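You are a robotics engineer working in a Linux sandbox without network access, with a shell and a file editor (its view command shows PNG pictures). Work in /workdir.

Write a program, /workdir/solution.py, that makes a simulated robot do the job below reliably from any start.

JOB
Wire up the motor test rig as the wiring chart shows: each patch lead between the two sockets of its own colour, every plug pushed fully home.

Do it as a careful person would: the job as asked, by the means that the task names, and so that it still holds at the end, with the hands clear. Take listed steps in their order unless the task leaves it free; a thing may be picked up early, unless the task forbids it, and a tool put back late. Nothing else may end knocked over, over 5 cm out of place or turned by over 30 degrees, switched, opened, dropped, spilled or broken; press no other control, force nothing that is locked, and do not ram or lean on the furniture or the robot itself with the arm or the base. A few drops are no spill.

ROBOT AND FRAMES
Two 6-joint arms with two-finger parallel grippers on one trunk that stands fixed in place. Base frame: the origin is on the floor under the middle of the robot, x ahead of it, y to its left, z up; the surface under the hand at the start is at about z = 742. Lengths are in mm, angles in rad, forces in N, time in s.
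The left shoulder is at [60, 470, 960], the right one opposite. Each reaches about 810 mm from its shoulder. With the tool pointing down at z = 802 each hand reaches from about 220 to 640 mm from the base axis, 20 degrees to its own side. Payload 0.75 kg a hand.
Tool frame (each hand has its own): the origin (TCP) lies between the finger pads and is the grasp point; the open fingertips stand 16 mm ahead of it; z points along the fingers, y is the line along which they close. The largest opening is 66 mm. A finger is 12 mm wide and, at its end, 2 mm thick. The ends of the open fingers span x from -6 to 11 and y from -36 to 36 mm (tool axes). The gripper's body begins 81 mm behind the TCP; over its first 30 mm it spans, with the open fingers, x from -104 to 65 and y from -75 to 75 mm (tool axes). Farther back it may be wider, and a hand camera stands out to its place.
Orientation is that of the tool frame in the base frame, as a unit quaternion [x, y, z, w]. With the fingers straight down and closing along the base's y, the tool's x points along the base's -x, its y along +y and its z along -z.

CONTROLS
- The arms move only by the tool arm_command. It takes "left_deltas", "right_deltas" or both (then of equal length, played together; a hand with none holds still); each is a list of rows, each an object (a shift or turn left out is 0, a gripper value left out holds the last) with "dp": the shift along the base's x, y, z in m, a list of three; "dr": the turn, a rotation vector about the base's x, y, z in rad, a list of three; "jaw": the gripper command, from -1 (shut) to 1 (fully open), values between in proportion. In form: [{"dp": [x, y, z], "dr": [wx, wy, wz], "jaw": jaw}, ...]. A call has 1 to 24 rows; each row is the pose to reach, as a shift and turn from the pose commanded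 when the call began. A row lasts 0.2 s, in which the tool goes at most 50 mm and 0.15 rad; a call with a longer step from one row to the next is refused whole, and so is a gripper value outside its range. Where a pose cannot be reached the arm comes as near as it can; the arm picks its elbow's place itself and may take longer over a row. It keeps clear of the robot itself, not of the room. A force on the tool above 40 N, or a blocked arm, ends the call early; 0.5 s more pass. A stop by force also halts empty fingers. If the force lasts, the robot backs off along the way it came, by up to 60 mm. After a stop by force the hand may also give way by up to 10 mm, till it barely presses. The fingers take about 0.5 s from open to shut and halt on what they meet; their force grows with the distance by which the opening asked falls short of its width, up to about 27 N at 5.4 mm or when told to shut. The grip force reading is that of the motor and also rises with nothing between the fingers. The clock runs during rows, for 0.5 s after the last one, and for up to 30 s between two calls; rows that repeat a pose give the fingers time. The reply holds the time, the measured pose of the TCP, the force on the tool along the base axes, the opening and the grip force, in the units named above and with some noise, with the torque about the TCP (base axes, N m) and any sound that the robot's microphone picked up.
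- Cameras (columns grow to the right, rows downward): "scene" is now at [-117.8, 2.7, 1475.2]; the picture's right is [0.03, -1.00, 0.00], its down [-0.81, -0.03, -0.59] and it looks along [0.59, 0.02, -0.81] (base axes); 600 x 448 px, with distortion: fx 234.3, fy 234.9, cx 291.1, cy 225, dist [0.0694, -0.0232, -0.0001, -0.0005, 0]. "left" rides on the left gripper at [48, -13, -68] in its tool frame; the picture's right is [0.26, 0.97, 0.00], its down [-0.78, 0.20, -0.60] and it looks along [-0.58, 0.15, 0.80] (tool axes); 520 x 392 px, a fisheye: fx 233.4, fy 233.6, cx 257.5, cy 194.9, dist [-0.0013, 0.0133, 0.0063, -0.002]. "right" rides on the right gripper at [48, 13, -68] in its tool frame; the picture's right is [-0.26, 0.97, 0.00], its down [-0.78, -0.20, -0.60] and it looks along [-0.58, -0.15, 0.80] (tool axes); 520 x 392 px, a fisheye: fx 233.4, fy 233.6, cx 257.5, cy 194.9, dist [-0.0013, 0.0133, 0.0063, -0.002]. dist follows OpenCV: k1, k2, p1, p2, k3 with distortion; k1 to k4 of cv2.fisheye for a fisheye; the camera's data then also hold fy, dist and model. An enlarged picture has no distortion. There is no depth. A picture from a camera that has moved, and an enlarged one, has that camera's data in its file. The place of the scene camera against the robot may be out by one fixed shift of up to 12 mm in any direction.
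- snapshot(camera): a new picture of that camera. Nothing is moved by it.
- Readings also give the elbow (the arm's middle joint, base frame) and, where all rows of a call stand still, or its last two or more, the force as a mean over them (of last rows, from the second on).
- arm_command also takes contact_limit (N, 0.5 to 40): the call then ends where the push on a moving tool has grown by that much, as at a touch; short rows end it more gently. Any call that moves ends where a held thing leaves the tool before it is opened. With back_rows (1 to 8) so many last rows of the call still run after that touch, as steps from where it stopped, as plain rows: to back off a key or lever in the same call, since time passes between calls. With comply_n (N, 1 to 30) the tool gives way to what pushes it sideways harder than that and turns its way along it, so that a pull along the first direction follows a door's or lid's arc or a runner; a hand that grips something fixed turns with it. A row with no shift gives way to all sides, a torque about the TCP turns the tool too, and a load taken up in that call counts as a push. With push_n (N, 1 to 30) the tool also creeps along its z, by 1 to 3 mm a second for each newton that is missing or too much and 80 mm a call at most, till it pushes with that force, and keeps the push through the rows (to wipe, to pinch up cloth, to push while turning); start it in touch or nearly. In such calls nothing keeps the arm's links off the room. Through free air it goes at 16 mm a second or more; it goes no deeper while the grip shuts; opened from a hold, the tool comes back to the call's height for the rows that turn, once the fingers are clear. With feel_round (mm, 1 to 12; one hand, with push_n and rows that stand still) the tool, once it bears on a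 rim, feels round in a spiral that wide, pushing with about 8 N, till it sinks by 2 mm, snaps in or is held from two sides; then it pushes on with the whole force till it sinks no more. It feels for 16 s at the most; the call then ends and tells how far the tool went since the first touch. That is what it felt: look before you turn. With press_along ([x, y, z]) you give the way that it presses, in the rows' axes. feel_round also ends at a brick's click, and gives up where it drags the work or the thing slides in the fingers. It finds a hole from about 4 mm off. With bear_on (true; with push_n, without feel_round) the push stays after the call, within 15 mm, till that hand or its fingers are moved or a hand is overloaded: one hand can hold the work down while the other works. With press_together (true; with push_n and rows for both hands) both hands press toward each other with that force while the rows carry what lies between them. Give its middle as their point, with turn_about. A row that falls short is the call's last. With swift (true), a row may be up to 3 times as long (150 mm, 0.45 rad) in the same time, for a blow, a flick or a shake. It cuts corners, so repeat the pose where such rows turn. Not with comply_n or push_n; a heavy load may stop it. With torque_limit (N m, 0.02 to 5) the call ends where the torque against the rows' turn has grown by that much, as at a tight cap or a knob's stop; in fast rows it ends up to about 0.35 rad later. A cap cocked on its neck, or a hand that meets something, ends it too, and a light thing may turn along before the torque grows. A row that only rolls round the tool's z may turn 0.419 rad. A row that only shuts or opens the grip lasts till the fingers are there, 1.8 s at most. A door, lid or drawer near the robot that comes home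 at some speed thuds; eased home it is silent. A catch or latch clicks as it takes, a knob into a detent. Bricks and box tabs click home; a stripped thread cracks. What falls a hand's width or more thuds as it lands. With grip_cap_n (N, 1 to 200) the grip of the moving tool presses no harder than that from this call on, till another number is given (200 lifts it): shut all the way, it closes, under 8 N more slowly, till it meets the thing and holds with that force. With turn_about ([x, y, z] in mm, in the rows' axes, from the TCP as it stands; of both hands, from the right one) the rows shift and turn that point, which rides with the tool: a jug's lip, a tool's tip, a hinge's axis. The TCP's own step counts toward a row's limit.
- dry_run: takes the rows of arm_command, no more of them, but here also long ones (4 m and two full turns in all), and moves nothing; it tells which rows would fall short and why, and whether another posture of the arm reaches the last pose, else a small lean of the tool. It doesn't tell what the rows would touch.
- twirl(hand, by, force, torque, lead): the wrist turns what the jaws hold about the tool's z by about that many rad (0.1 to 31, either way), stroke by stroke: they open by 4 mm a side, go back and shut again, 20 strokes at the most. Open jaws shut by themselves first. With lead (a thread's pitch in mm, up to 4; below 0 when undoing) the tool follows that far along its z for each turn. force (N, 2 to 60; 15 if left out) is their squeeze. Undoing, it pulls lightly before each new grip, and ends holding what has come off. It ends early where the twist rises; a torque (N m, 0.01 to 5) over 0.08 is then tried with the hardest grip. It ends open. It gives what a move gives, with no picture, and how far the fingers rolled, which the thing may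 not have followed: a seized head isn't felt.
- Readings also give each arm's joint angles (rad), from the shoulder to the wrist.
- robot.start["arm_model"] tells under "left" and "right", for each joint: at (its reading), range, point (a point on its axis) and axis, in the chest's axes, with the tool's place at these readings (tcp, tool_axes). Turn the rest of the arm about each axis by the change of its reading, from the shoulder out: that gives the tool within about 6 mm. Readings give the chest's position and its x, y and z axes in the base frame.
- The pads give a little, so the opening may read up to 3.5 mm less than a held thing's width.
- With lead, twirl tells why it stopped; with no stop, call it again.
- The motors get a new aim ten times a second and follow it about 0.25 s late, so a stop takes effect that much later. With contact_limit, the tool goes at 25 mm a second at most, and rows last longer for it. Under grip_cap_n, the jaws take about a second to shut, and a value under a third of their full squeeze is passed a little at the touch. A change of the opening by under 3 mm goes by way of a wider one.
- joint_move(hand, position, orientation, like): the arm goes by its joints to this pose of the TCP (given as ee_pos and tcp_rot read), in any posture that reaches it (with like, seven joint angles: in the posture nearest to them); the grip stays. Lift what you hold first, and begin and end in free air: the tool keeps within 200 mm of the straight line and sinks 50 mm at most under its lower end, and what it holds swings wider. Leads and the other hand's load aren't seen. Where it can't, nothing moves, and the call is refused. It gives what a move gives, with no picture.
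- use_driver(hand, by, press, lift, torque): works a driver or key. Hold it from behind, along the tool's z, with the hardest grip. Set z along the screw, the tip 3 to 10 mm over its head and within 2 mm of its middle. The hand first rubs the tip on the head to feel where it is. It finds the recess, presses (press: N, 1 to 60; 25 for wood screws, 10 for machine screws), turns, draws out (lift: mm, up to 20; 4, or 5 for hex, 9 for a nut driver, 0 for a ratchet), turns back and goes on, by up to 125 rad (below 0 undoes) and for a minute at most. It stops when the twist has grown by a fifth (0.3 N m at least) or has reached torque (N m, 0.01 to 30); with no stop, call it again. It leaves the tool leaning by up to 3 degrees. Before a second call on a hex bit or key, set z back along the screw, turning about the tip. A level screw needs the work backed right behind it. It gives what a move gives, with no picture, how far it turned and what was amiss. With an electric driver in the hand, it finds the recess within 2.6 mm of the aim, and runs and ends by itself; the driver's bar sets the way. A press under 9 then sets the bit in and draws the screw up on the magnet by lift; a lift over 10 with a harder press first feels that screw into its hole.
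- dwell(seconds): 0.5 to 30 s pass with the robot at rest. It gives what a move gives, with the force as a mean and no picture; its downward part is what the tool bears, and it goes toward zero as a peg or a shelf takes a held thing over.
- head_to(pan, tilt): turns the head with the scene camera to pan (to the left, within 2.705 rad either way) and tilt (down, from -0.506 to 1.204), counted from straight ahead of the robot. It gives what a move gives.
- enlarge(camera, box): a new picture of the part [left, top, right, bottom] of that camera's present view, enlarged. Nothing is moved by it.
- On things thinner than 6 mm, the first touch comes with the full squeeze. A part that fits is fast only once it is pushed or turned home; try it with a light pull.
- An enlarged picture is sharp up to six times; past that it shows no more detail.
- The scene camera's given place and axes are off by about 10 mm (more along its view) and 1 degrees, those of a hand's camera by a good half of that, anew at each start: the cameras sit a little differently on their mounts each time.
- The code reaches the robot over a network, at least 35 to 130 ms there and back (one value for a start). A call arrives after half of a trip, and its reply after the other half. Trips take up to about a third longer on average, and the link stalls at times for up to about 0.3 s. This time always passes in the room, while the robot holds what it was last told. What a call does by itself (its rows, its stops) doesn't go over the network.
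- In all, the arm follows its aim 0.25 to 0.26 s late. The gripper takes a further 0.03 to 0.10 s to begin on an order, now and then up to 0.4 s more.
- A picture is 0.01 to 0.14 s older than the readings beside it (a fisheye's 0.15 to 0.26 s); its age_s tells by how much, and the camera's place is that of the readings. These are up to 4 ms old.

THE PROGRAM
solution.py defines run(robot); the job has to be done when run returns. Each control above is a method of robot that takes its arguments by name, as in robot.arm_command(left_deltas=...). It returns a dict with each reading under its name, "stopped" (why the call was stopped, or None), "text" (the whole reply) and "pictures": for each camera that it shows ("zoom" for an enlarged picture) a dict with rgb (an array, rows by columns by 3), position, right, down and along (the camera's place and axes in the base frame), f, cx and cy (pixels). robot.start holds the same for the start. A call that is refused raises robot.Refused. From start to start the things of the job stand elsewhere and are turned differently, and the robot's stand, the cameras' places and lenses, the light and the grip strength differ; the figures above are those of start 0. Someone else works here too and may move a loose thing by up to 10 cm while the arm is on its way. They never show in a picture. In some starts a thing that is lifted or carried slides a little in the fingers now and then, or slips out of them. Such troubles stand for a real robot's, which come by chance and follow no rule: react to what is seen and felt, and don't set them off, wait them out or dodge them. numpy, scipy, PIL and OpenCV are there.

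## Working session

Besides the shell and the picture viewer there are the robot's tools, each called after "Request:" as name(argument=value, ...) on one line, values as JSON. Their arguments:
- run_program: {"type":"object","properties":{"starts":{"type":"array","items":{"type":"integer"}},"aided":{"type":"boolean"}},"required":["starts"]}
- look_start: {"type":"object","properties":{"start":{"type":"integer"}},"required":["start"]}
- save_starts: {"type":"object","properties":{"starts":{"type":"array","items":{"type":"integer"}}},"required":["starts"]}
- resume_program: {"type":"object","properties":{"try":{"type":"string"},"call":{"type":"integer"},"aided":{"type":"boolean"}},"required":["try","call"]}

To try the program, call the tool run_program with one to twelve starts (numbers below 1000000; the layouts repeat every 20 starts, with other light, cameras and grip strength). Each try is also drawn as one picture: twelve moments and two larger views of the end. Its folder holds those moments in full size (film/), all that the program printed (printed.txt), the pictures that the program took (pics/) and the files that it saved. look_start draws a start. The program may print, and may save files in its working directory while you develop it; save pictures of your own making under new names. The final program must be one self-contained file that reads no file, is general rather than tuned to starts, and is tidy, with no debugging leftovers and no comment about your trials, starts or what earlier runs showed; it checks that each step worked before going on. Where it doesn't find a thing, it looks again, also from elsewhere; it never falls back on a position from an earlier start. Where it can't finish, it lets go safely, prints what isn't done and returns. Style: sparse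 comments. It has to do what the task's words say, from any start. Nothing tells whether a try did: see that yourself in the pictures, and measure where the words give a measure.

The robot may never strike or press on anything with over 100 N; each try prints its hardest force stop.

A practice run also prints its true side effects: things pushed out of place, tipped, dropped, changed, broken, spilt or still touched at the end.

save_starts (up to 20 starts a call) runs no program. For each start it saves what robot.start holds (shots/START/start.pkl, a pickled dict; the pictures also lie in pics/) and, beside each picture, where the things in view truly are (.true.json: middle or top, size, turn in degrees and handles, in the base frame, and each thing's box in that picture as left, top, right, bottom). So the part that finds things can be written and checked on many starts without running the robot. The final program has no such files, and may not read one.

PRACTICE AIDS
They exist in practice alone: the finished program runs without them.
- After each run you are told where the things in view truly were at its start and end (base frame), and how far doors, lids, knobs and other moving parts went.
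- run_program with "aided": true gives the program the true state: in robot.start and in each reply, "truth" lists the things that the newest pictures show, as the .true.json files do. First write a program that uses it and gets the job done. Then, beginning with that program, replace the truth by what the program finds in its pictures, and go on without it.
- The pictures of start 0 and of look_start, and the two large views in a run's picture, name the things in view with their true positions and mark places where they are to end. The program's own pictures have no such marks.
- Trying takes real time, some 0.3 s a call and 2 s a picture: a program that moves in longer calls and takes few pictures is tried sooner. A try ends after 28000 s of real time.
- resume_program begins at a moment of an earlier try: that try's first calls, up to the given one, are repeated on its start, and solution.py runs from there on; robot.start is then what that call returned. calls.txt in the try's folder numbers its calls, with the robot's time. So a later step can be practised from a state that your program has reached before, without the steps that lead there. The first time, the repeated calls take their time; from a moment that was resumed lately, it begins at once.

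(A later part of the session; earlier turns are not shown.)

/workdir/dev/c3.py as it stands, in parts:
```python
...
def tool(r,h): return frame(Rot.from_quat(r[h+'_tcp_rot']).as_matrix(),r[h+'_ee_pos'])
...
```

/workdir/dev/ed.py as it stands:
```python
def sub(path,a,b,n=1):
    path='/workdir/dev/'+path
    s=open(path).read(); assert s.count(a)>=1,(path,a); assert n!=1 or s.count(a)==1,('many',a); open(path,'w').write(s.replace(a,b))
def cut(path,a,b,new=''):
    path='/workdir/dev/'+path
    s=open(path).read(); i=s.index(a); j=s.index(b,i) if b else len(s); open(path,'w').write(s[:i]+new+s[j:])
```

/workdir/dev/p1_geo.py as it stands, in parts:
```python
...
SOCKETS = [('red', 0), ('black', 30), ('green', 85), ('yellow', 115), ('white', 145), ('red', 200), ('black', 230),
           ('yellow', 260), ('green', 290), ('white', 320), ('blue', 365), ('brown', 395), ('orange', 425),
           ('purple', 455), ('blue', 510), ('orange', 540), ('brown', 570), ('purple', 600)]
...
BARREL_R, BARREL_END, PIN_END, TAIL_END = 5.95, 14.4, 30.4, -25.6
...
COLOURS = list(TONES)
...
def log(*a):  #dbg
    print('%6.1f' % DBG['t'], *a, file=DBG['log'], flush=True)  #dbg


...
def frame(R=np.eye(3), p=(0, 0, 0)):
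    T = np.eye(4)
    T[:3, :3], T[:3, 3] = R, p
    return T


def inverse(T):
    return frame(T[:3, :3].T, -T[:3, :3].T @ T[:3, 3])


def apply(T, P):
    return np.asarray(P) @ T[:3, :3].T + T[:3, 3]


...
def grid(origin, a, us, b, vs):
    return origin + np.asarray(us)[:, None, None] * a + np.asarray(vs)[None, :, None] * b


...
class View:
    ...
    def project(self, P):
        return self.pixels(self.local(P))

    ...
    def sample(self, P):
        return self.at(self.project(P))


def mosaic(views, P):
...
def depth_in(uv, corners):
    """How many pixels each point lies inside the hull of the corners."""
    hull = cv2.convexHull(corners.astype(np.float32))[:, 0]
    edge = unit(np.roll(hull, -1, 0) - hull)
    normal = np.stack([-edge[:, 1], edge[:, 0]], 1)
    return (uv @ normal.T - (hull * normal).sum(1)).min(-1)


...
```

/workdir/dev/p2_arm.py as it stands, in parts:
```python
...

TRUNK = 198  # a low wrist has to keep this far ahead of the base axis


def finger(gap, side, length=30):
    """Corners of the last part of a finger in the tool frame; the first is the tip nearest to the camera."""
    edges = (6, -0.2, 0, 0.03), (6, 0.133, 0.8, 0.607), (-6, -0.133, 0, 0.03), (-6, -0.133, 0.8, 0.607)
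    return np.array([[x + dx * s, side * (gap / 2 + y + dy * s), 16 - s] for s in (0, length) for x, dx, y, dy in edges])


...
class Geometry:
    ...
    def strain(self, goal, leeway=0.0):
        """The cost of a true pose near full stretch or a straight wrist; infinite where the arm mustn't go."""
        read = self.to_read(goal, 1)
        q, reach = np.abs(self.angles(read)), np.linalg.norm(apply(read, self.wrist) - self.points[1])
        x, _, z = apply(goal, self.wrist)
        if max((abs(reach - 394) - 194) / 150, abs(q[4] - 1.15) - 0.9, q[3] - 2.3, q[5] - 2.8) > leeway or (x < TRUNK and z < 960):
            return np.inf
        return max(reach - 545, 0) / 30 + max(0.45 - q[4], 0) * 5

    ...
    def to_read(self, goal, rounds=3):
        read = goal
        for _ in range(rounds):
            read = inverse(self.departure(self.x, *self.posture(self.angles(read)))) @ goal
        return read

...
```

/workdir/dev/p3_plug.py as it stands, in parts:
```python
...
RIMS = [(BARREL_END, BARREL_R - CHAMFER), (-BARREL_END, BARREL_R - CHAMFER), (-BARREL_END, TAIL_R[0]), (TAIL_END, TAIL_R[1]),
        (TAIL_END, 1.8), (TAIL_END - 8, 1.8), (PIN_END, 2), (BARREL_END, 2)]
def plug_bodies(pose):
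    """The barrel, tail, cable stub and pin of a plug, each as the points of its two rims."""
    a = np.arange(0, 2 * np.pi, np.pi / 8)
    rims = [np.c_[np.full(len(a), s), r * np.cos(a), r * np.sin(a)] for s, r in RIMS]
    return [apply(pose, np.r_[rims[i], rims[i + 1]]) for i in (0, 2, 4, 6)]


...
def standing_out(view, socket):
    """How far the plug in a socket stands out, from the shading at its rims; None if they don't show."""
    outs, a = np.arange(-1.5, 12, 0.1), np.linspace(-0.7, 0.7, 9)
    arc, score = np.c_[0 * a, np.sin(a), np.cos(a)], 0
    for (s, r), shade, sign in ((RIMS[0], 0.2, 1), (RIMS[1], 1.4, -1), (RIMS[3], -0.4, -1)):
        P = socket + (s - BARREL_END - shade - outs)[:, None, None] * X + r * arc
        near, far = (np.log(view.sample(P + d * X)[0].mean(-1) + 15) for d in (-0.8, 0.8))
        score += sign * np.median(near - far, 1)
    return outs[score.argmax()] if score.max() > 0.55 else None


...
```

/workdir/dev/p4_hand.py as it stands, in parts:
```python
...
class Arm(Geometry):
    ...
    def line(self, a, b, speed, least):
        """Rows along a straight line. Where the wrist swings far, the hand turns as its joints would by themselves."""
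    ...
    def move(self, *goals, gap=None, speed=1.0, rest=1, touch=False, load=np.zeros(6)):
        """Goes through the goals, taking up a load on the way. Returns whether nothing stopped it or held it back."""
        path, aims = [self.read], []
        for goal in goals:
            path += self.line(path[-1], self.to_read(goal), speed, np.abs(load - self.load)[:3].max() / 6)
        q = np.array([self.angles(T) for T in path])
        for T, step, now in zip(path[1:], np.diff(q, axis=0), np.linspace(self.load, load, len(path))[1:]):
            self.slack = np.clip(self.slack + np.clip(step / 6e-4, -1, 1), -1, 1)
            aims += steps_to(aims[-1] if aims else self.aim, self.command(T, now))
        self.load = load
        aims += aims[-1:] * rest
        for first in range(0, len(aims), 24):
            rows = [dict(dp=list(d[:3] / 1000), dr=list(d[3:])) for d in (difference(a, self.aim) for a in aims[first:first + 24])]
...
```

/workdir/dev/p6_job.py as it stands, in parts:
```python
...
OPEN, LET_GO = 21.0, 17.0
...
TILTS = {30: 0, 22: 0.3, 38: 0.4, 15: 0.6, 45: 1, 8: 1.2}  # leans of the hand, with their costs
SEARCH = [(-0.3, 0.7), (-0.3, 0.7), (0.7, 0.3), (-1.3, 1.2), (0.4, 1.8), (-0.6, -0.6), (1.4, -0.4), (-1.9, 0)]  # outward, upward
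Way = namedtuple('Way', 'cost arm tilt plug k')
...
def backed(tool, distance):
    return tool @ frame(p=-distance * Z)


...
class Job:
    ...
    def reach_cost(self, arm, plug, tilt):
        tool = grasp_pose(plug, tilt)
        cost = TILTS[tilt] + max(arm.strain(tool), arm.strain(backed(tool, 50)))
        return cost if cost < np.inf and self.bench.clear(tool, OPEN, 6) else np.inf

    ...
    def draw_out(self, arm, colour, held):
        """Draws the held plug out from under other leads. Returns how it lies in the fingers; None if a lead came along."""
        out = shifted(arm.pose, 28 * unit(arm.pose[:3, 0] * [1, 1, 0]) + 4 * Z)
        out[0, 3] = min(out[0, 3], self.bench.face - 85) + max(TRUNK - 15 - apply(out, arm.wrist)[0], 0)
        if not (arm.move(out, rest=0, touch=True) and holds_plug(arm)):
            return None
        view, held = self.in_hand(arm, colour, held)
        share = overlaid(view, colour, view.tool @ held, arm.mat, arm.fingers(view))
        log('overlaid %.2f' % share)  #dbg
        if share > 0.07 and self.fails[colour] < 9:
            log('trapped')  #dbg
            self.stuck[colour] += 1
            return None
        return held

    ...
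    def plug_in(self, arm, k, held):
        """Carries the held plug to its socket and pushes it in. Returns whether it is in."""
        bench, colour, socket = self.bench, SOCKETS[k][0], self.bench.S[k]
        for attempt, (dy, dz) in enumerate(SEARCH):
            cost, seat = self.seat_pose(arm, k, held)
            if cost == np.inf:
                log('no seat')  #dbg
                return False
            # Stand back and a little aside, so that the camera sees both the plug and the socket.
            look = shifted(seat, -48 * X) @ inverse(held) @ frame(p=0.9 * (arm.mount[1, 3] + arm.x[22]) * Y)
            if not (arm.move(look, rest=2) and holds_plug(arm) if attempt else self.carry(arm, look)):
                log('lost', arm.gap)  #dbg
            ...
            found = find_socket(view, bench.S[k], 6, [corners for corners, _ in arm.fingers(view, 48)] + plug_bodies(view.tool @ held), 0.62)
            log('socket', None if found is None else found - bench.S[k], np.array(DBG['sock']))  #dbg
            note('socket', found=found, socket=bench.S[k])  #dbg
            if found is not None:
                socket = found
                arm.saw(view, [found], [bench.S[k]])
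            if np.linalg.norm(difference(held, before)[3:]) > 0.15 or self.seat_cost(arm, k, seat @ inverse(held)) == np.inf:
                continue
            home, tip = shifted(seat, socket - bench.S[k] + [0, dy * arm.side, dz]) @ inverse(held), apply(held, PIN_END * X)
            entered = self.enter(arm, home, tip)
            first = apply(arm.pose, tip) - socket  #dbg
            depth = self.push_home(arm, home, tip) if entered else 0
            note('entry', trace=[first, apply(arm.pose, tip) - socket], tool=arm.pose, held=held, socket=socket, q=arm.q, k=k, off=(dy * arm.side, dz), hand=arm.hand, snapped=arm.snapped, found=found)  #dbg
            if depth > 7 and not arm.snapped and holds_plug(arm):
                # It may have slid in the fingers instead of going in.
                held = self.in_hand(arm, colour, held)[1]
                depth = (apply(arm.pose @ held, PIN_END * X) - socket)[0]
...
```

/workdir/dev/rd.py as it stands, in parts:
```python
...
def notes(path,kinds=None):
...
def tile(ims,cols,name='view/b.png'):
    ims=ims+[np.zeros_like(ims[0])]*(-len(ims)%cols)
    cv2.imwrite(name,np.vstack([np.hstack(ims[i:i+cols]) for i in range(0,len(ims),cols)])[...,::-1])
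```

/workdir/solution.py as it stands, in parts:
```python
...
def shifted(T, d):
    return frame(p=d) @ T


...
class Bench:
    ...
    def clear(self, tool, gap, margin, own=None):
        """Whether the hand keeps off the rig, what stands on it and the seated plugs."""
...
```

View /workdir/view/b.png

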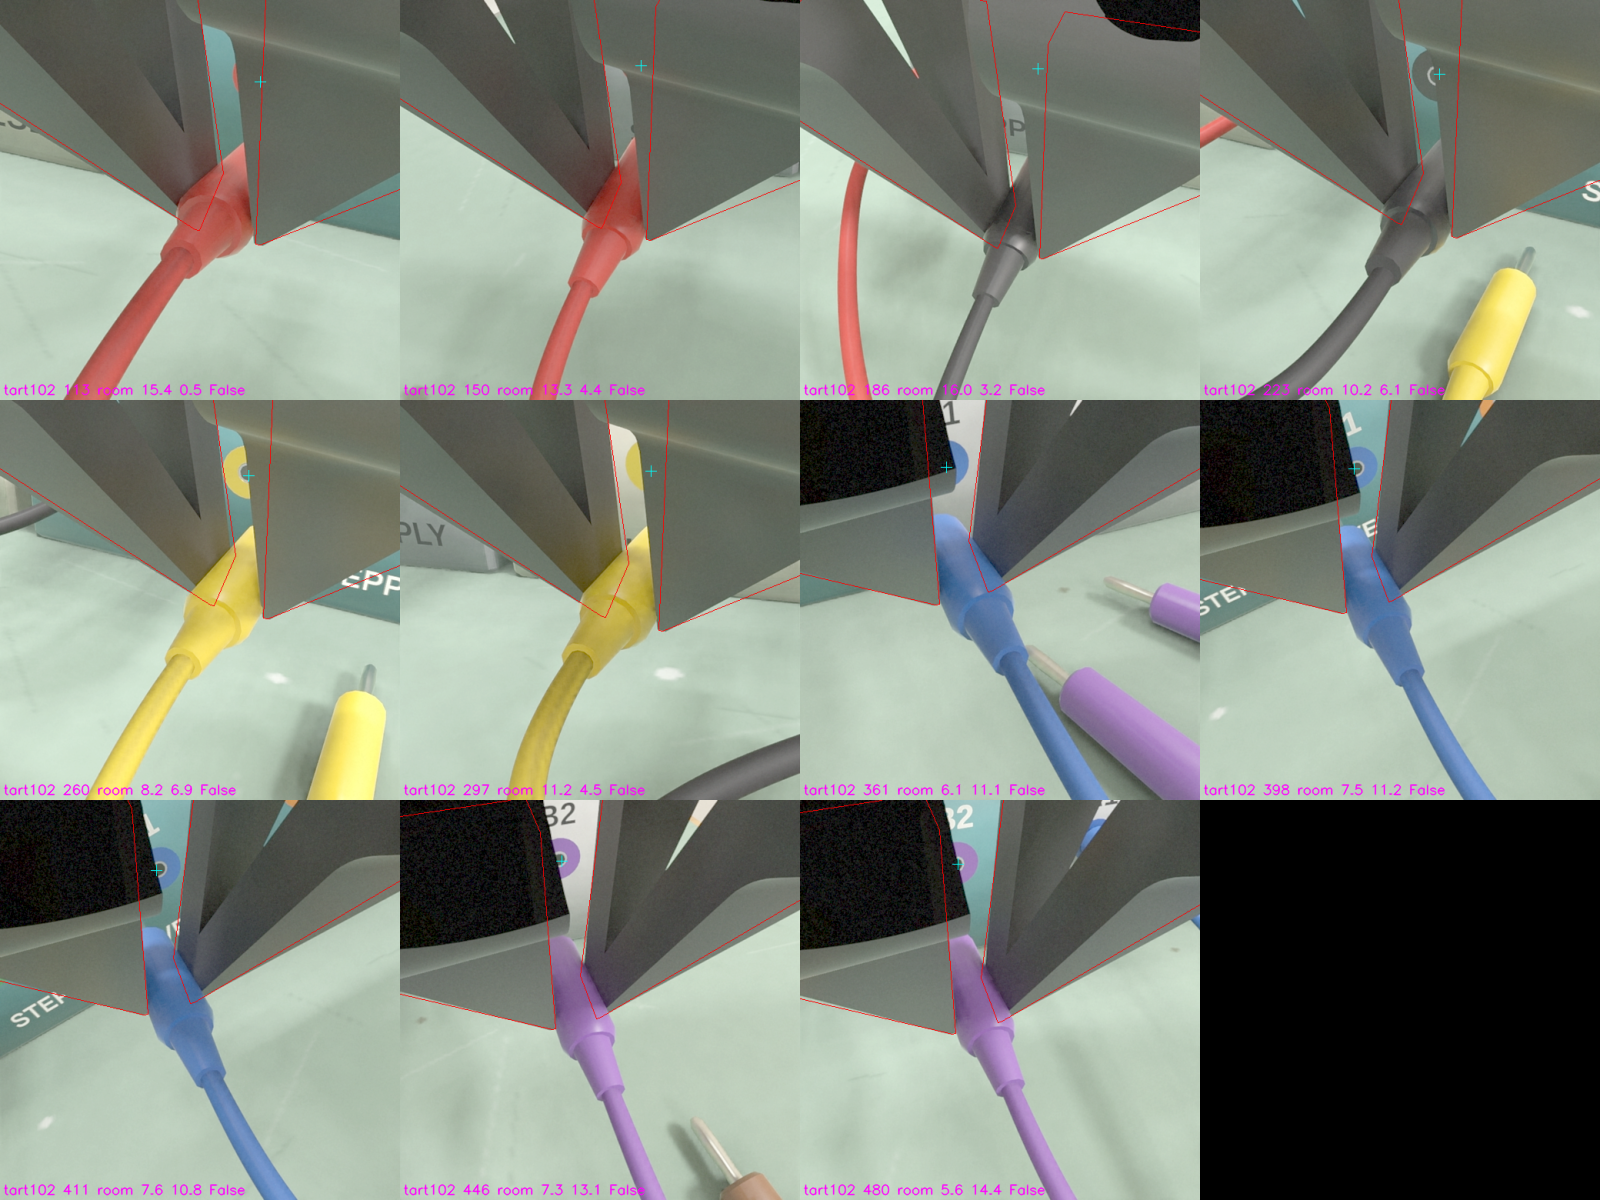

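```bash
cd /workdir && cat dev/g6.py && python3 - <<'E'
import sys; sys.path.insert(0,'dev')
from rd import *
N=list(notes('runs/032_start5008',('look',)))
ims=[]
for i,(k,t,d) in enumerate(N):
    if 1420<t<1570:
        S=d['S']; c=S[4]
        P=grid(c+np.array([20,110,0]),-X,np.arange(0,200,0.4),-Y,np.arange(0,240,0.4))
        im=mosaic(d['views'],P)[0].astype(np.uint8).copy(); cv2.putText(im,'%d %.0f'%(i,t),(5,490),0,0.6,(255,0,255),1); ims.append(im)
tile(ims,3)
E
```

```text
import sys; sys.path.insert(0,'dev')
from rd import *
# close view of the sockets in the last look: g6.py run[:idx] ...
ims=[]
for a in sys.argv[1:]:
    run,*i=a.split(':'); d=list(notes('runs/'+run,('look',)))[int(i[0]) if i else -1][2]
    S=d['S']; mid=S[:,1].mean()
    P=grid(np.array([S[0,0]+20,S[0,1]+20,SOCKET_Z]),-X,np.arange(0,90,0.4),-Y,np.arange(0,640,0.4))
    im,_=mosaic(d['views'],P)
    im=np.clip(255*(im/255)**0.8,0,255).astype(np.uint8).copy()
    for k,s in enumerate(S):
        st=d['stands'].get(k) or [np.nan]
        cv2.putText(im,'%.1f'%st[-1],(int((S[0,1]+20-s[1])/0.4)-14,14),0,0.5,(255,0,255),1,cv2.LINE_AA)
    cv2.putText(im,a,(5,220),0,0.6,(255,0,255),1,cv2.LINE_AA)
    ims.append(im)
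tile(ims,1)
```

View /workdir/view/b.png

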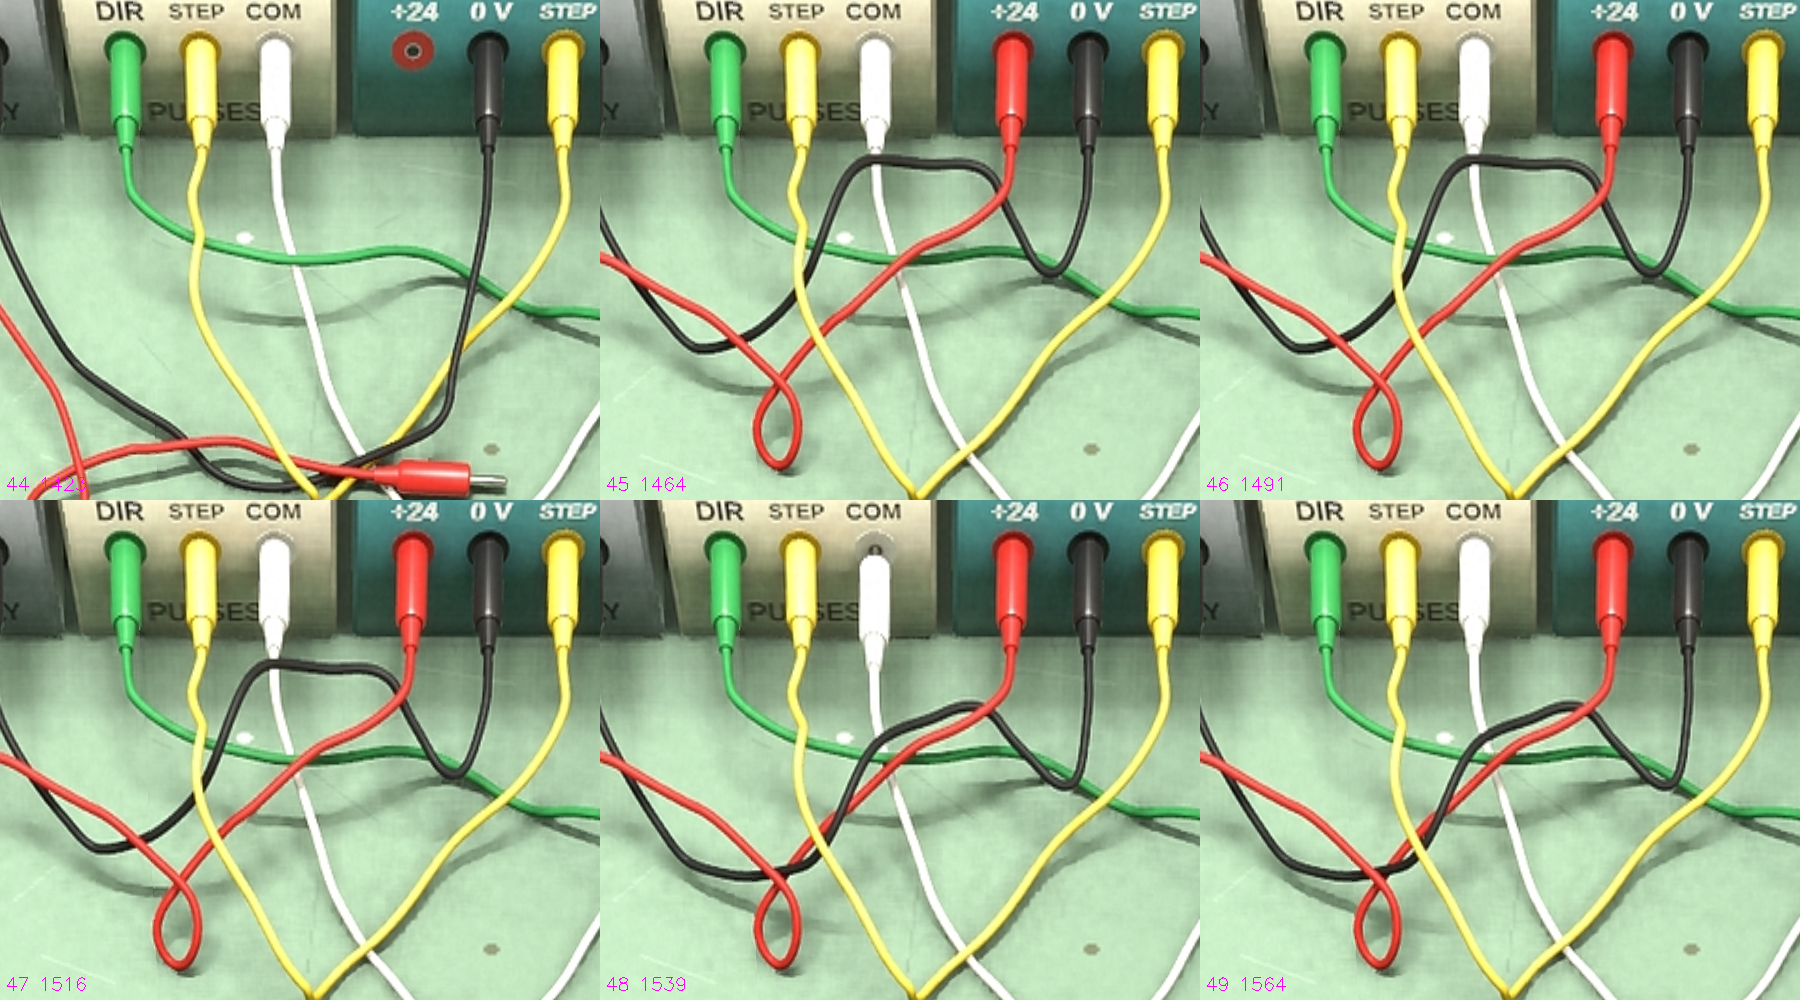

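```bash
cd /workdir && cat > dev/n5.py <<'E'
import sys; sys.path.insert(0,'dev')
from rd import *
import glob
outs, a = np.arange(-1.5, 12, 0.1), np.linspace(-0.7, 0.7, 9)
def parts(view, socket):
    arc=np.c_[0 * a, np.sin(a), np.cos(a)]; R=[]
    for (s, r), shade, sign in ((RIMS[0], 0.2, 1), (RIMS[1], 1.4, -1), (RIMS[3], -0.4, -1)):
        P = socket + (s - BARREL_END - shade - outs)[:, None, None] * X + r * arc
        near, far = (np.log(view.sample(P + d * X)[0].mean(-1) + 15) for d in (-0.8, 0.8))
        R.append(sign * np.median(near - far, 1))
    return np.array(R)
data=[]
for run in sorted(glob.glob('runs/032_*')+glob.glob('runs/022_*')+glob.glob('runs/018_*')):
    for i,(k,t,d) in enumerate(notes(run,('look',))):
        for s in d['home']:
            p=d['S'][s]; v=min(d['views'], key=lambda v: np.abs(v.project(p) / v.rgb.shape[1::-1] - 0.5).max())
            data.append((run[5:],i,s,parts(v,p).astype(np.float32)))
pickle.dump(data,open('dev/n5.pkl','wb')); print(len(data))
E
time python3 dev/n5.py && cat > dev/n6.py <<'E'
import sys; sys.path.insert(0,'dev')
from rd import *
data=pickle.load(open('dev/n5.pkl','rb')); outs=np.arange(-1.5,12,0.1)
for c in COLOURS:
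    R=np.array([r[:,r.sum(0).argmax()] for _,_,s,r in data if SOCKETS[s][0]==c]); print(c,np.percentile(R,[2,50,98],axis=0).T.round(2).tolist())
def m0(r): s=r.sum(0); return outs[s.argmax()] if s.max()>0.55 else None
def mk(cap,thr):
    def m(r): s=(cap*np.tanh(r/cap)).sum(0); return outs[s.argmax()] if s.max()>thr else None
    return m
for name,m in [('old',m0)]+[((c,t),mk(c,t)) for c,t in ((0.5,0.55),(0.45,0.5),(0.4,0.5),(0.4,0.45))]:
    v=[m(r) for *_,r in data]; ok=np.array([x for x in v if x is not None])
    print(name,'none',sum(x is None for x in v),'mean %.2f sd %.2f'%(ok[ok<1.5].mean(),ok[ok<1.5].std()),'>1.5:',[(d[0][4:],d[1],d[2],round(x,1)) for d,x in zip(data,v) if x is not None and x>1.5])
E
python3 dev/n6.py | sed 's/np.float64//g'
```

```text
8916
red [[0.39, 0.54, 0.71], [0.25, 0.36, 0.56], [0.22, 0.31, 0.53]]
green [[0.43, 0.66, 0.97], [0.27, 0.44, 0.71], [0.24, 0.41, 0.67]]
yellow [[0.39, 0.56, 0.75], [0.18, 0.29, 0.46], [0.17, 0.29, 0.52]]
orange [[0.32, 0.49, 0.74], [0.24, 0.32, 0.46], [0.18, 0.31, 0.49]]
blue [[0.33, 0.45, 0.73], [0.23, 0.34, 0.52], [0.2, 0.31, 0.51]]
purple [[0.29, 0.44, 0.7], [0.22, 0.34, 0.48], [0.19, 0.31, 0.54]]
brown [[0.34, 0.5, 0.85], [0.27, 0.43, 0.65], [0.22, 0.35, 0.6]]
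black [[0.35, 0.54, 0.72], [0.36, 0.51, 0.78], [0.24, 0.4, 0.61]]
white [[0.29, 0.45, 0.66], [0.0, 0.19, 0.34], [0.01, 0.21, 0.43]]
old none 141 mean 0.19 sd 0.31 >1.5: [('start47', 20, 16, (1.8)), ('start47', 21, 16, (2.0)), ('start47', 22, 16, (2.0)), ('start47', 23, 16, (2.0)), ('start47', 24, 16, (2.1)), ('start56', 20, 16, (1.5)), ('start66', 10, 1, (1.7)), ('start66', 11, 1, (1.5)), ('start66', 12, 1, (1.6)), ('start66', 13, 1, (1.6)), ('start66', 15, 1, (1.5)), ('start66', 16, 1, (1.6)), ('start66', 17, 1, (1.6)), ('start66', 18, 1, (1.5)), ('start66', 19, 1, (1.6)), ('start66', 20, 1, (1.6)), ('start66', 21, 1, (1.6)), ('start66', 22, 1, (1.5)), ('start66', 23, 1, (1.6)), ('start66', 25, 1, (1.6)), ('start66', 26, 1, (1.6)), ('start66', 27, 1, (1.7)), ('start66', 28, 1, (1.7)), ('start5008', 31, 7, (3.3)), ('start5008', 45, 4, (4.6)), ('start5008', 46, 4, (4.6)), ('start5008', 47, 4, (5.9)), ('start5008', 48, 4, (6.4))]
(0.5, 0.55) none 203 mean 0.19 sd 0.33 >1.5: [('start47', 20, 16, (1.8)), ('start47', 21, 16, (2.1)), ('start47', 22, 16, (2.1)), ('start47', 23, 16, (2.1)), ('start47', 24, 16, (2.1)), ('start56', 20, 16, (1.5)), ('start66', 10, 1, (1.7)), ('start66', 11, 1, (1.5)), ('start66', 12, 1, (1.6)), ('start66', 13, 1, (1.5)), ('start66', 14, 1, (1.5)), ('start66', 15, 1, (1.8)), ('start66', 16, 1, (1.6)), ('start66', 17, 1, (1.7)), ('start66', 18, 1, (1.6)), ('start66', 19, 1, (1.6)), ('start66', 20, 1, (1.6)), ('start66', 21, 1, (1.6)), ('start66', 22, 1, (1.6)), ('start66', 23, 1, (1.6)), ('start66', 24, 1, (1.6)), ('start66', 25, 1, (1.6)), ('start66', 26, 1, (1.6)), ('start66', 27, 1, (1.7)), ('start66', 28, 1, (1.7)), ('start5008', 31, 7, (3.3)), ('start5008', 48, 4, (6.8))]
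(0.45, 0.5) none 160 mean 0.20 sd 0.33 >1.5: [('start47', 20, 16, (1.8)), ('start47', 21, 16, (2.1)), ('start47', 22, 16, (2.1)), ('start47', 23, 16, (2.1)), ('start47', 24, 16, (2.1)), ('start56', 20, 16, (1.5)), ('start66', 10, 1, (1.7)), ('start66', 11, 1, (1.6)), ('start66', 12, 1, (1.6)), ('start66', 13, 1, (1.5)), ('start66', 14, 1, (1.5)), ('start66', 15, 1, (1.8)), ('start66', 16, 1, (1.6)), ('start66', 17, 1, (1.7)), ('start66', 18, 1, (1.6)), ('start66', 19, 1, (1.6)), ('start66', 20, 1, (1.6)), ('start66', 21, 1, (1.6)), ('start66', 22, 1, (1.6)), ('start66', 23, 1, (1.6)), ('start66', 24, 1, (1.6)), ('start66', 25, 1, (1.6)), ('start66', 26, 1, (1.6)), ('start66', 27, 1, (1.7)), ('start66', 28, 1, (1.7)), ('start5008', 31, 7, (3.3)), ('start5008', 48, 4, (6.8))]
(0.4, 0.5) none 179 mean 0.20 sd 0.33 >1.5: [('start47', 20, 16, (1.8)), ('start47', 21, 16, (2.1)), ('start47', 22, 16, (2.1)), ('start47', 23, 16, (2.1)), ('start47', 24, 16, (2.1)), ('start56', 20, 16, (1.5)), ('start66', 10, 1, (1.7)), ('start66', 11, 1, (1.6)), ('start66', 12, 1, (1.6)), ('start66', 13, 1, (1.5)), ('start66', 14, 1, (1.5)), ('start66', 15, 1, (1.8)), ('start66', 16, 1, (1.6)), ('start66', 17, 1, (1.7)), ('start66', 18, 1, (1.6)), ('start66', 19, 1, (1.7)), ('start66', 20, 1, (1.6)), ('start66', 21, 1, (1.6)), ('start66', 22, 1, (1.6)), ('start66', 23, 1, (1.6)), ('start66', 24, 1, (1.6)), ('start66', 25, 1, (1.6)), ('start66', 26, 1, (1.6)), ('start66', 27, 1, (1.7)), ('start66', 28, 1, (1.7)), ('start5008', 31, 7, (3.3))]
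(0.4, 0.45) none 119 mean 0.20 sd 0.34 >1.5: [('start47', 20, 16, (1.8)), ('start47', 21, 16, (2.1)), ('start47', 22, 16, (2.1)), ('start47', 23, 16, (2.1)), ('start47', 24, 16, (2.1)), ('start56', 20, 16, (1.5)), ('start66', 10, 1, (1.7)), ('start66', 11, 1, (1.6)), ('start66', 12, 1, (1.6)), ('start66', 13, 1, (1.5)), ('start66', 14, 1, (1.5)), ('start66', 15, 1, (1.8)), ('start66', 16, 1, (1.6)), ('start66', 17, 1, (1.7)), ('start66', 18, 1, (1.6)), ('start66', 19, 1, (1.7)), ('start66', 20, 1, (1.6)), ('start66', 21, 1, (1.6)), ('start66', 22, 1, (1.6)), ('start66', 23, 1, (1.6)), ('start66', 24, 1, (1.6)), ('start66', 25, 1, (1.6)), ('start66', 26, 1, (1.6)), ('start66', 27, 1, (1.7)), ('start66', 28, 1, (1.7)), ('start5008', 31, 7, (3.3)), ('start5008', 48, 4, (6.8))]
real	0m8.746s
user	0m7.480s
sys	0m1.257s
```

```bash
cd /workdir && cat > dev/n7.py <<'E'
import sys; sys.path.insert(0,'dev')
from rd import *
import glob,re
bad,ok=[],[]
for p in sorted(glob.glob('runs/0*/notes.pkl')):
    r=p.split('/')[1]
    if int(r[:3])<15: continue
    for k,t,d in notes('runs/'+r,('move',)):
        s=1 if d['hand']=='left' else -1
        if "robot's body" in d['reply']['text']: bad.append((d['read'],s,d['goal'],float(re.findall(r'short by ([\d.]+) mm',d['reply']['text'])[-1])))
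        elif d['read'][0,3]<320: ok.append((d['read'],s))
pickle.dump((bad,ok),open('dev/n7.pkl','wb'))
for T,s,g,sh in bad: print(s,T[:3,3],'tilt %.0f yaw %.0f'%(np.degrees(np.arccos(-T[2,2])),np.degrees(np.arctan2(-T[0,1],T[1,1]))),'goal',g[:3,3],sh)
res=[]
for px,py,pz in product(range(0,121,10),range(-60,61,10),range(-220,-40,10)):
    b=np.array([apply(T,[px,py*s,pz])[0] for T,s,*_ in bad]); res.append((b.std(),px,py,pz,b.mean(),b.max()))
for r in sorted(res)[:8]:
    o=np.sort([apply(T,[r[1],r[2]*s,r[3]])[0] for T,s in ok]); print(np.array(r),o[:12])
res=[]
for px,py,pz in product(range(0,121,10),range(0,81,10),range(-220,-40,10)):
    b=np.array([apply(T,[[px,py,pz],[px,-py,pz]])[:,0].min() for T,s,*_ in bad]); res.append((b.std(),px,py,pz,b.mean(),b.max()))
for r in sorted(res)[:5]: print(np.array(r))
E
python3 dev/n7.py
```

```text
1 [271.5 119.1 766.5] tilt 23 yaw -2 goal [255.23 119.38 765.68] 6.0
-1 [ 240.2 -256.3  768. ] tilt 8 yaw 29 goal [ 234.23 -256.69  766.46] 4.0
-1 [ 240.1 -256.4  768. ] tilt 8 yaw 29 goal [ 219.03 -250.41  766.49] 6.0
1 [267.1 -24.3 765.4] tilt 18 yaw 0 goal [253.29 -29.37 765.92] 6.0
-1 [ 245.1 -233.7  766.4] tilt 9 yaw 23 goal [ 237.07 -236.59  766.14] 6.0
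-1 [ 245.  -233.8  766.4] tilt 9 yaw 23 goal [ 221.39 -242.62  766.13] 4.0
1 [266.1 -30.6 767.9] tilt 18 yaw -3 goal [259.76 -29.62 766.93] 4.0
-1 [277.3 -59.  773.7] tilt 30 yaw 5 goal [257.9  -61.71 807.48] 4.0
-1 [257.4   1.9 766. ] tilt 14 yaw 8 goal [253.81   3.37 766.45] 3.0
-1 [ 241.8 -269.7  767.1] tilt 8 yaw 22 goal [ 237.8  -270.36  767.65] 3.0
1 [268.3  59.5 769. ] tilt 33 yaw 19 goal [264.76  59.17 769.76] 4.0
-1 [ 239.7 -134.8  768.8] tilt 9 yaw 28 goal [ 233.71 -131.07  767.18] 6.0
-1 [ 239.7 -134.5  768.7] tilt 9 yaw 28 goal [ 220.34 -117.9   767.15] 5.0
-1 [277.9 -87.1 776. ] tilt 32 yaw 10 goal [ 450.09 -132.37  798.17] 4.0
-1 [ 243.4 -222.   766.5] tilt 9 yaw 24 goal [ 228.41 -216.94  764.58] 4.0
-1 [269.9  -6.2 763.8] tilt 21 yaw 8 goal [253.69  -1.21 764.65] 9.0
-1 [266.4  -9.1 763.1] tilt 19 yaw 4 goal [255.68  -4.13 763.74] 11.0
-1 [ 275.5 -183.   761.7] tilt 30 yaw 3 goal [ 268.23 -181.54  764.33] 7.0
-1 [ 261.9 -171.6  800.6] tilt 31 yaw 10 goal [ 277.19 -169.11  774.66] 3.0
1 [263.4 173.6 765.7] tilt 31 yaw 22 goal [258.68 169.44 767.8 ] 6.0
1 [258.8 160.8 799.6] tilt 31 yaw 21 goal [270.8  167.36 777.15] 15.0
1 [265.3 -24.1 766.9] tilt 18 yaw 6 goal [251.19 -29.29 766.5 ] 4.0
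-1 [ 243.4 -252.1  765.9] tilt 8 yaw 24 goal [ 226.23 -253.38  765.2 ] 6.0
[  3.13 110.     0.   -90.   133.19 138.84] [117.45 120.76 121.72 122.3  122.87 124.53 124.77 126.2  127.4  127.89 128.12 128.37]
[  3.14 120.     0.   -90.   124.31 130.49] [108.94 111.15 112.53 113.23 113.28 116.53 116.72 117.03 118.14 118.6  119.39 119.76]
[  3.2  100.     0.   -90.   142.08 147.2 ] [125.97 130.21 130.36 132.06 132.47 132.54 132.82 135.37 135.4  136.56 137.2  137.45]
[   3.24  120.      0.   -100.    121.34  125.25] [103.94 108.22 108.38 110.79 111.14 111.77 112.04 114.68 114.85 114.91 115.21 115.57]
[   3.31  120.    -10.   -110.    116.81  120.1 ] [ 97.36 101.53 105.48 106.99 107.4  108.12 109.32 109.36 109.41 110.66 110.68 111.02]
[   3.34  110.      0.   -100.    130.23  133.6 ] [112.46 116.71 117.98 119.78 120.1  120.39 120.91 122.68 123.04 123.52 123.8  124.85]
[  3.35  90.     0.   -90.   150.96 155.55] [134.48 138.7  139.97 140.54 140.88 141.83 142.07 143.41 144.54 144.75 145.81 146.04]
[   3.39  110.    -10.   -110.    125.69  128.91] [105.87 110.03 115.09 115.59 116.58 117.58 117.89 117.95 118.02 118.67 119.08 119.85]
[  3.13 110.     0.   -90.   133.19 138.84]
[  3.14 120.     0.   -90.   124.31 130.49]
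[  3.2  100.     0.   -90.   142.08 147.2 ]
[   3.24  120.      0.   -100.    121.34  125.25]
[   3.34  110.      0.   -100.    130.23  133.6 ]
```

```bash
cd /workdir && python3 - <<'E'
import sys; sys.path.insert(0,'dev')
from rd import *
bad,ok=pickle.load(open('dev/n7.pkl','rb'))
B=np.array([[100,0,-90],[-104,0,-81],[0,75,-81],[0,-75,-81]])
L=sorted(((apply(T,B)[:,0].min(),apply(T,B)[:,0].argmin(),apply(T,B)[apply(T,B)[:,0].argmin()],T[:3,3]) for T,s in ok),key=lambda o:o[0])
for l in L[:45]: print('%.0f'%l[0],*l[1:])
print(np.sort([apply(T,B)[:,0].min() for T,*_ in bad]))
E
```

```text
124 1 [ 123.66 -220.47  859.52] [ 209.3 -185.   765.8]
126 0 [ 125.97 -197.91  863.52] [ 256.1 -177.3  836.3]
126 1 [ 126.42 -323.51  860.65] [ 217.6 -330.5  765.7]
127 1 [ 127.   -217.66  903.99] [ 212.3 -182.6  809.8]
128 1 [ 128.03 -324.81  858.33] [ 218.8 -331.8  763. ]
128 1 [128.03 270.83 867.79] [207.6 277.5 762.9]
130 0 [ 130.21 -194.43  832.06] [ 260.2 -172.5  805.2]
130 0 [130.36  61.33 866.34] [251.4  61.8 807.6]
131 1 [ 131.37 -323.24  860.63] [ 222.1 -330.8  765.3]
132 0 [132.06 342.31 888.74] [242.2 326.1 813.2]
132 1 [ 132.28 -323.85  905.44] [ 223.2 -331.6  810.3]
132 0 [132.47 -16.63 871.52] [250.8   0.7 809.9]
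133 0 [132.54 110.   833.17] [255.4 159.2 809. ]
133 1 [ 132.82 -324.09  901.89] [ 223.  -331.1  806. ]
133 0 [132.82 107.36 857.31] [255.4 157.1 832.8]
135 0 [ 135.37 -313.99  886.53] [ 238.7 -273.1  810.7]
135 0 [135.4  107.9  834.49] [257.9 157.4 809.1]
136 1 [ 136.07 -322.99  905.33] [ 226.6 -330.4  809.8]
136 1 [136.21 270.31 871.23] [216.  276.8 766.5]
137 0 [136.56  97.55 829.44] [266.4  69.9 807.6]
137 0 [ 137.2  -188.74  830.87] [ 268.9 -182.6  804.1]
137 0 [ 137.45 -191.01  831.46] [ 268.9 -180.8  804.7]
138 0 [137.64 340.4  844.44] [247.3 323.3 768.4]
138 0 [137.64 -26.98 868.58] [260.1 -30.9 813. ]
138 1 [138.08  38.4  874.86] [208.7  44.2 763.7]
138 0 [138.38  96.61 830.41] [268.4  70.3 808. ]
139 0 [138.69 -20.03 853.18] [261.9  -9.5 800.2]
139 1 [138.71 270.9  912.13] [218.5 277.4 807.4]
139 0 [139.34  20.27 828.89] [265.1  63.5 808.5]
139 0 [139.41 120.73 831.35] [261.5 171.4 806.3]
140 1 [ 140.26 -226.97  859.12] [ 225.9 -191.5  765.4]
142 0 [141.61 172.22 808.24] [267.5 190.6 764.5]
142 0 [ 141.7  -169.15  856.12] [ 258.9 -124.   807.9]
142 0 [141.98  97.51 830.67] [274.1  98.7 805.3]
142 0 [142.33 -23.8  850.3 ] [266.5  -6.5 801.5]
142 0 [142.4  121.73 851.51] [269.9 118.5 808.7]
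142 1 [ 142.49 -341.05  861.84] [ 231.4 -325.9  765.7]
143 0 [142.67  61.13 823.15] [263.7  60.4 764.4]
143 0 [ 143.2  -298.16  840.63] [ 245.1 -252.   765.9]
144 0 [ 143.99 -208.84  832.21] [ 274.6 -190.6  805.6]
144 0 [144.49 -41.82 859.09] [266.7 -26.  805.1]
145 0 [ 144.65 -270.    841.12] [ 246.6 -222.8  767.1]
145 0 [145.07  16.09 851.46] [270.9  -6.4 809.5]
145 0 [145.26 -24.61 864.1 ] [268.  -21.6 809.1]
145 0 [145.41  95.32 790.96] [277.8  98.3 767.2]
[131.93 135.71 139.03 139.63 141.45 141.51 141.59 141.63 141.63 142.   142.1  142.51 142.62 142.72 142.86 143.19 143.76 143.99 144.45 144.46 145.6  146.2  147.2 ]
```

```bash
cd /workdir && cat > dev/n8.py <<'E'
import sys; sys.path.insert(0,'dev')
from rd import *
for run in ('032_start102','022_start51','032_start5106'):
    N=list(notes('runs/'+run,('held','socket')))
    for i,(k,t,d) in enumerate(N):
        if k!='held' or (i//2)%2: continue
        s=N[i+1][2]; v=d['view']; eye=v.T[:3,3]; S0=s['socket']
        c=apply(inverse(v.tool),eye)[1]
        bodies=[apply(v.tool,finger(d['gap'],side,48)) for side in (1,-1)]+plug_bodies(d['seen'])
        bodies.append(np.concatenate([bodies[-2],apply(d['seen']@frame(p=(-25,0,-8)),apply(inverse(d['seen']),bodies[-2]))]))
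        out=[]
        for lift,aside in ((50,0),(60,0),(70,0),(50,-1),(60,-1),(70,-1)):
            S=S0-lift*Z+(0.9*c-aside*15*np.sign(c))*v.tool[:3,1]
            sh=[eye+(P-eye)*((S[0]-eye[0])/(P[:,0]-eye[0]))[:,None] for P in bodies]
            out.append(min(-depth_in(S[1:],x[:,1:]) for x in sh))
        print(run,'%.0f'%t,d['hand'],'tilt %.0f c %.0f'%(np.degrees(np.arccos(-v.tool[2,2])),c),np.array(out).round())
E
python3 dev/n8.py
```

```text
032_start102 113 left tilt 35 c -22 [ 6. 14. 22. 15. 23. 31.]
032_start102 186 left tilt 10 c -22 [-39. -36. -33. -25. -22. -19.]
032_start102 260 left tilt 30 c -22 [ 4. 11. 17. 13. 21. 28.]
032_start102 361 right tilt 31 c 17 [-0.  8. 12.  7. 16. 24.]
032_start102 411 right tilt 31 c 17 [-5. -5. -5. -3. -2. -4.]
032_start102 480 right tilt 17 c 17 [-10. -10. -10. -20. -12.  -4.]
032_start102 503 right tilt 16 c 17 [ -8.  -8.  -8. -21. -13.  -5.]
032_start102 526 right tilt 17 c 17 [ -6.  -6.  -6. -19. -11.  -3.]
032_start102 550 right tilt 18 c 17 [ -7.  -7.  -7. -21. -12.  -4.]
032_start102 623 right tilt 22 c 17 [-7. -6. -0. -8. -0.  8.]
032_start102 696 right tilt 36 c 17 [ 1.  9. 16.  8. 17. 25.]
032_start102 766 left tilt 23 c -22 [-6.  2. 10.  4. 12. 19.]
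032_start102 836 left tilt 31 c -22 [ 2. 10. 18. 11. 19. 27.]
022_start51 117 left tilt 30 c -14 [-2.  5. 10.  7. 15. 23.]
022_start51 228 left tilt 14 c -14 [ -2.  -2.  -3. -17. -11.  -4.]
022_start51 302 left tilt 9 c -14 [-44. -42. -40. -29. -27. -25.]
022_start51 375 left tilt 10 c -14 [ -5.  -6.  -6. -20. -21. -14.]
022_start51 428 left tilt 31 c -14 [ 2.  6. 12. 11. 19. 24.]
022_start51 506 left tilt 23 c -14 [-3. -2.  5. -0.  7. 15.]
022_start51 591 right tilt 30 c 18 [-1.  7. 11.  7. 15. 24.]
022_start51 639 right tilt 31 c 18 [-6.  3. 11.  2. 11. 19.]
022_start51 714 right tilt 23 c 18 [-9. -8.  0. -8.  1.  9.]
022_start51 782 right tilt 32 c 18 [-2.  7. 12.  6. 15. 23.]
022_start51 859 right tilt 23 c 18 [-7. -7.  2. -7.  2. 10.]
032_start5106 145 right tilt 31 c 13 [-2.  4.  7.  6. 15. 21.]
032_start5106 260 left tilt 14 c -11 [ -1.  -1.  -1. -16. -11.  -3.]
032_start5106 300 left tilt 36 c -11 [-3.  2.  5. -5. -4. -4.]
032_start5106 409 left tilt 33 c -11 [-9. -4. -3. -2.  2.  4.]
032_start5106 433 left tilt 32 c -11 [-7. -3. -2. -1. -1.  2.]
032_start5106 586 left tilt 30 c -11 [-1.  7. 11.  7. 15. 23.]
032_start5106 696 left tilt 28 c -11 [-2.  4.  9.  4. 12. 20.]
032_start5106 770 right tilt 16 c 13 [ -5.  -5.  -5. -20. -13.  -5.]
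032_start5106 916 right tilt 17 c 13 [ -3.  -3.  -3. -18. -14.  -6.]
032_start5106 1001 right tilt 22 c 13 [ -3.  -3.  -3. -13.  -5.   3.]
032_start5106 1103 right tilt 16 c 13 [-41. -40. -38. -27. -25. -23.]
```

```bash
cd /workdir && mkdir -p dev/old/p032 && cp dev/p[0-9]_*.py dev/old/p032/ && python3 - <<'E'
import sys; sys.path.insert(0,'dev')
from ed import *
sub('p3_plug.py',"""        score += sign * np.median(near - far, 1)
    return outs[score.argmax()] if score.max() > 0.55 else None""","""        score += np.tanh(sign * np.median(near - far, 1) / 0.45)  # no single edge is enough: it may be a cable's
    return outs[score.argmax()] if score.max() > 1.1 else None""")
sub('p2_arm.py',"""TRUNK = 198  # a low wrist has to keep this far ahead of the base axis

""","""
def intrusion(tool):
    \"\"\"How much too near to the robot's trunk the back of the hand comes.\"\"\"
    return max(148 - apply(tool, [100, 0, -90])[0], 0)

""")
sub('p2_arm.py',"""        x, _, z = apply(goal, self.wrist)
        if max((abs(reach - 394) - 194) / 150, abs(q[4] - 1.15) - 0.9, q[3] - 2.3, q[5] - 2.8) > leeway or (x < TRUNK and z < 960):""",
"""        if max((abs(reach - 394) - 194) / 150, abs(q[4] - 1.15) - 0.9, q[3] - 2.3, q[5] - 2.8) > leeway:""")
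sub('p4_hand.py',"""        for goal in goals:
            path += self.line(path[-1], self.to_read(goal), speed, np.abs(load - self.load)[:3].max() / 6)""",
"""        for goal in map(self.to_read, goals):
            path += self.line(path[-1], shifted(goal, intrusion(goal) * X), speed, np.abs(load - self.load)[:3].max() / 6)""")
sub('p6_job.py',"""        return cost if cost < np.inf and self.bench.clear(tool, OPEN, 6) else np.inf""",
"""        free = cost < np.inf and self.bench.clear(tool, OPEN, 6) and not intrusion(arm.to_read(backed(tool, 15), 1))
        return cost if free else np.inf""")
sub('p6_job.py',""" + max(TRUNK - 15 - apply(out, arm.wrist)[0], 0)""","")
sub('p6_job.py',"""SEARCH = [(-0.3, 0.7), (-0.3, 0.7), (0.7, 0.3), (-1.3, 1.2), (0.4, 1.8), (-0.6, -0.6), (1.4, -0.4), (-1.9, 0)]  # outward, upward""",
"""# Where the pin is aimed against the middle of a socket, and how the aim is varied after a miss: outward and upward.
AIM, SEARCH = (-0.3, 0.7), np.array([(0, 0), (0, 0), (-0.3, -1.3), (-1, 0.5), (1, -0.4), (0.7, 1.1), (1.7, -1.1), (-1.6, -0.7)])""")
sub('p6_job.py',"""        for attempt, (dy, dz) in enumerate(SEARCH):""","""        for attempt, change in enumerate(SEARCH):""")
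sub('p6_job.py',"""            home, tip = shifted(seat, socket - bench.S[k]""","""            dy, dz = AIM + change * (2 if found is None else 1)
            home, tip = shifted(seat, socket - bench.S[k]""")
E
python3 build.py && grep -n "TRUNK" solution.py; sed -n 1,14p dev/p2_arm.py; cat dev/fake.py | head -40; grep -l plan_tug dev/*.py
```

```text
1559 lines
from p1_geo import *
#--


def intrusion(tool):
    """How much too near to the robot's trunk the back of the hand comes."""
    return max(148 - apply(tool, [100, 0, -90])[0], 0)


def finger(gap, side, length=30):
    """Corners of the last part of a finger in the tool frame; the first is the tip nearest to the camera."""
    edges = (6, -0.2, 0, 0.03), (6, 0.133, 0.8, 0.607), (-6, -0.133, 0, 0.03), (-6, -0.133, 0.8, 0.607)
    return np.array([[x + dx * s, side * (gap / 2 + y + dy * s), 16 - s] for s in (0, length) for x, dx, y, dy in edges])

import sys,time; sys.path.insert(0,'dev')
from rd import *
class R:
    start=pickle.load(open('shots/0/start.pkl','rb'))
def job_at(d,views=None):
    j=Job(R()); b=j.bench
    b.S=d['S']; b.face,b.middle=b.S[0,0],b.S[:,1].mean(); b.eye=d['views'][0].T
    b.filled=set(d['home']); b.pushed=set(b.filled)
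    b.scene_views=lambda: d['views']
    return j
dev/g10.py
dev/g4.py
dev/g9.py
dev/n1.py
dev/p6_job.py
dev/t5.py
```

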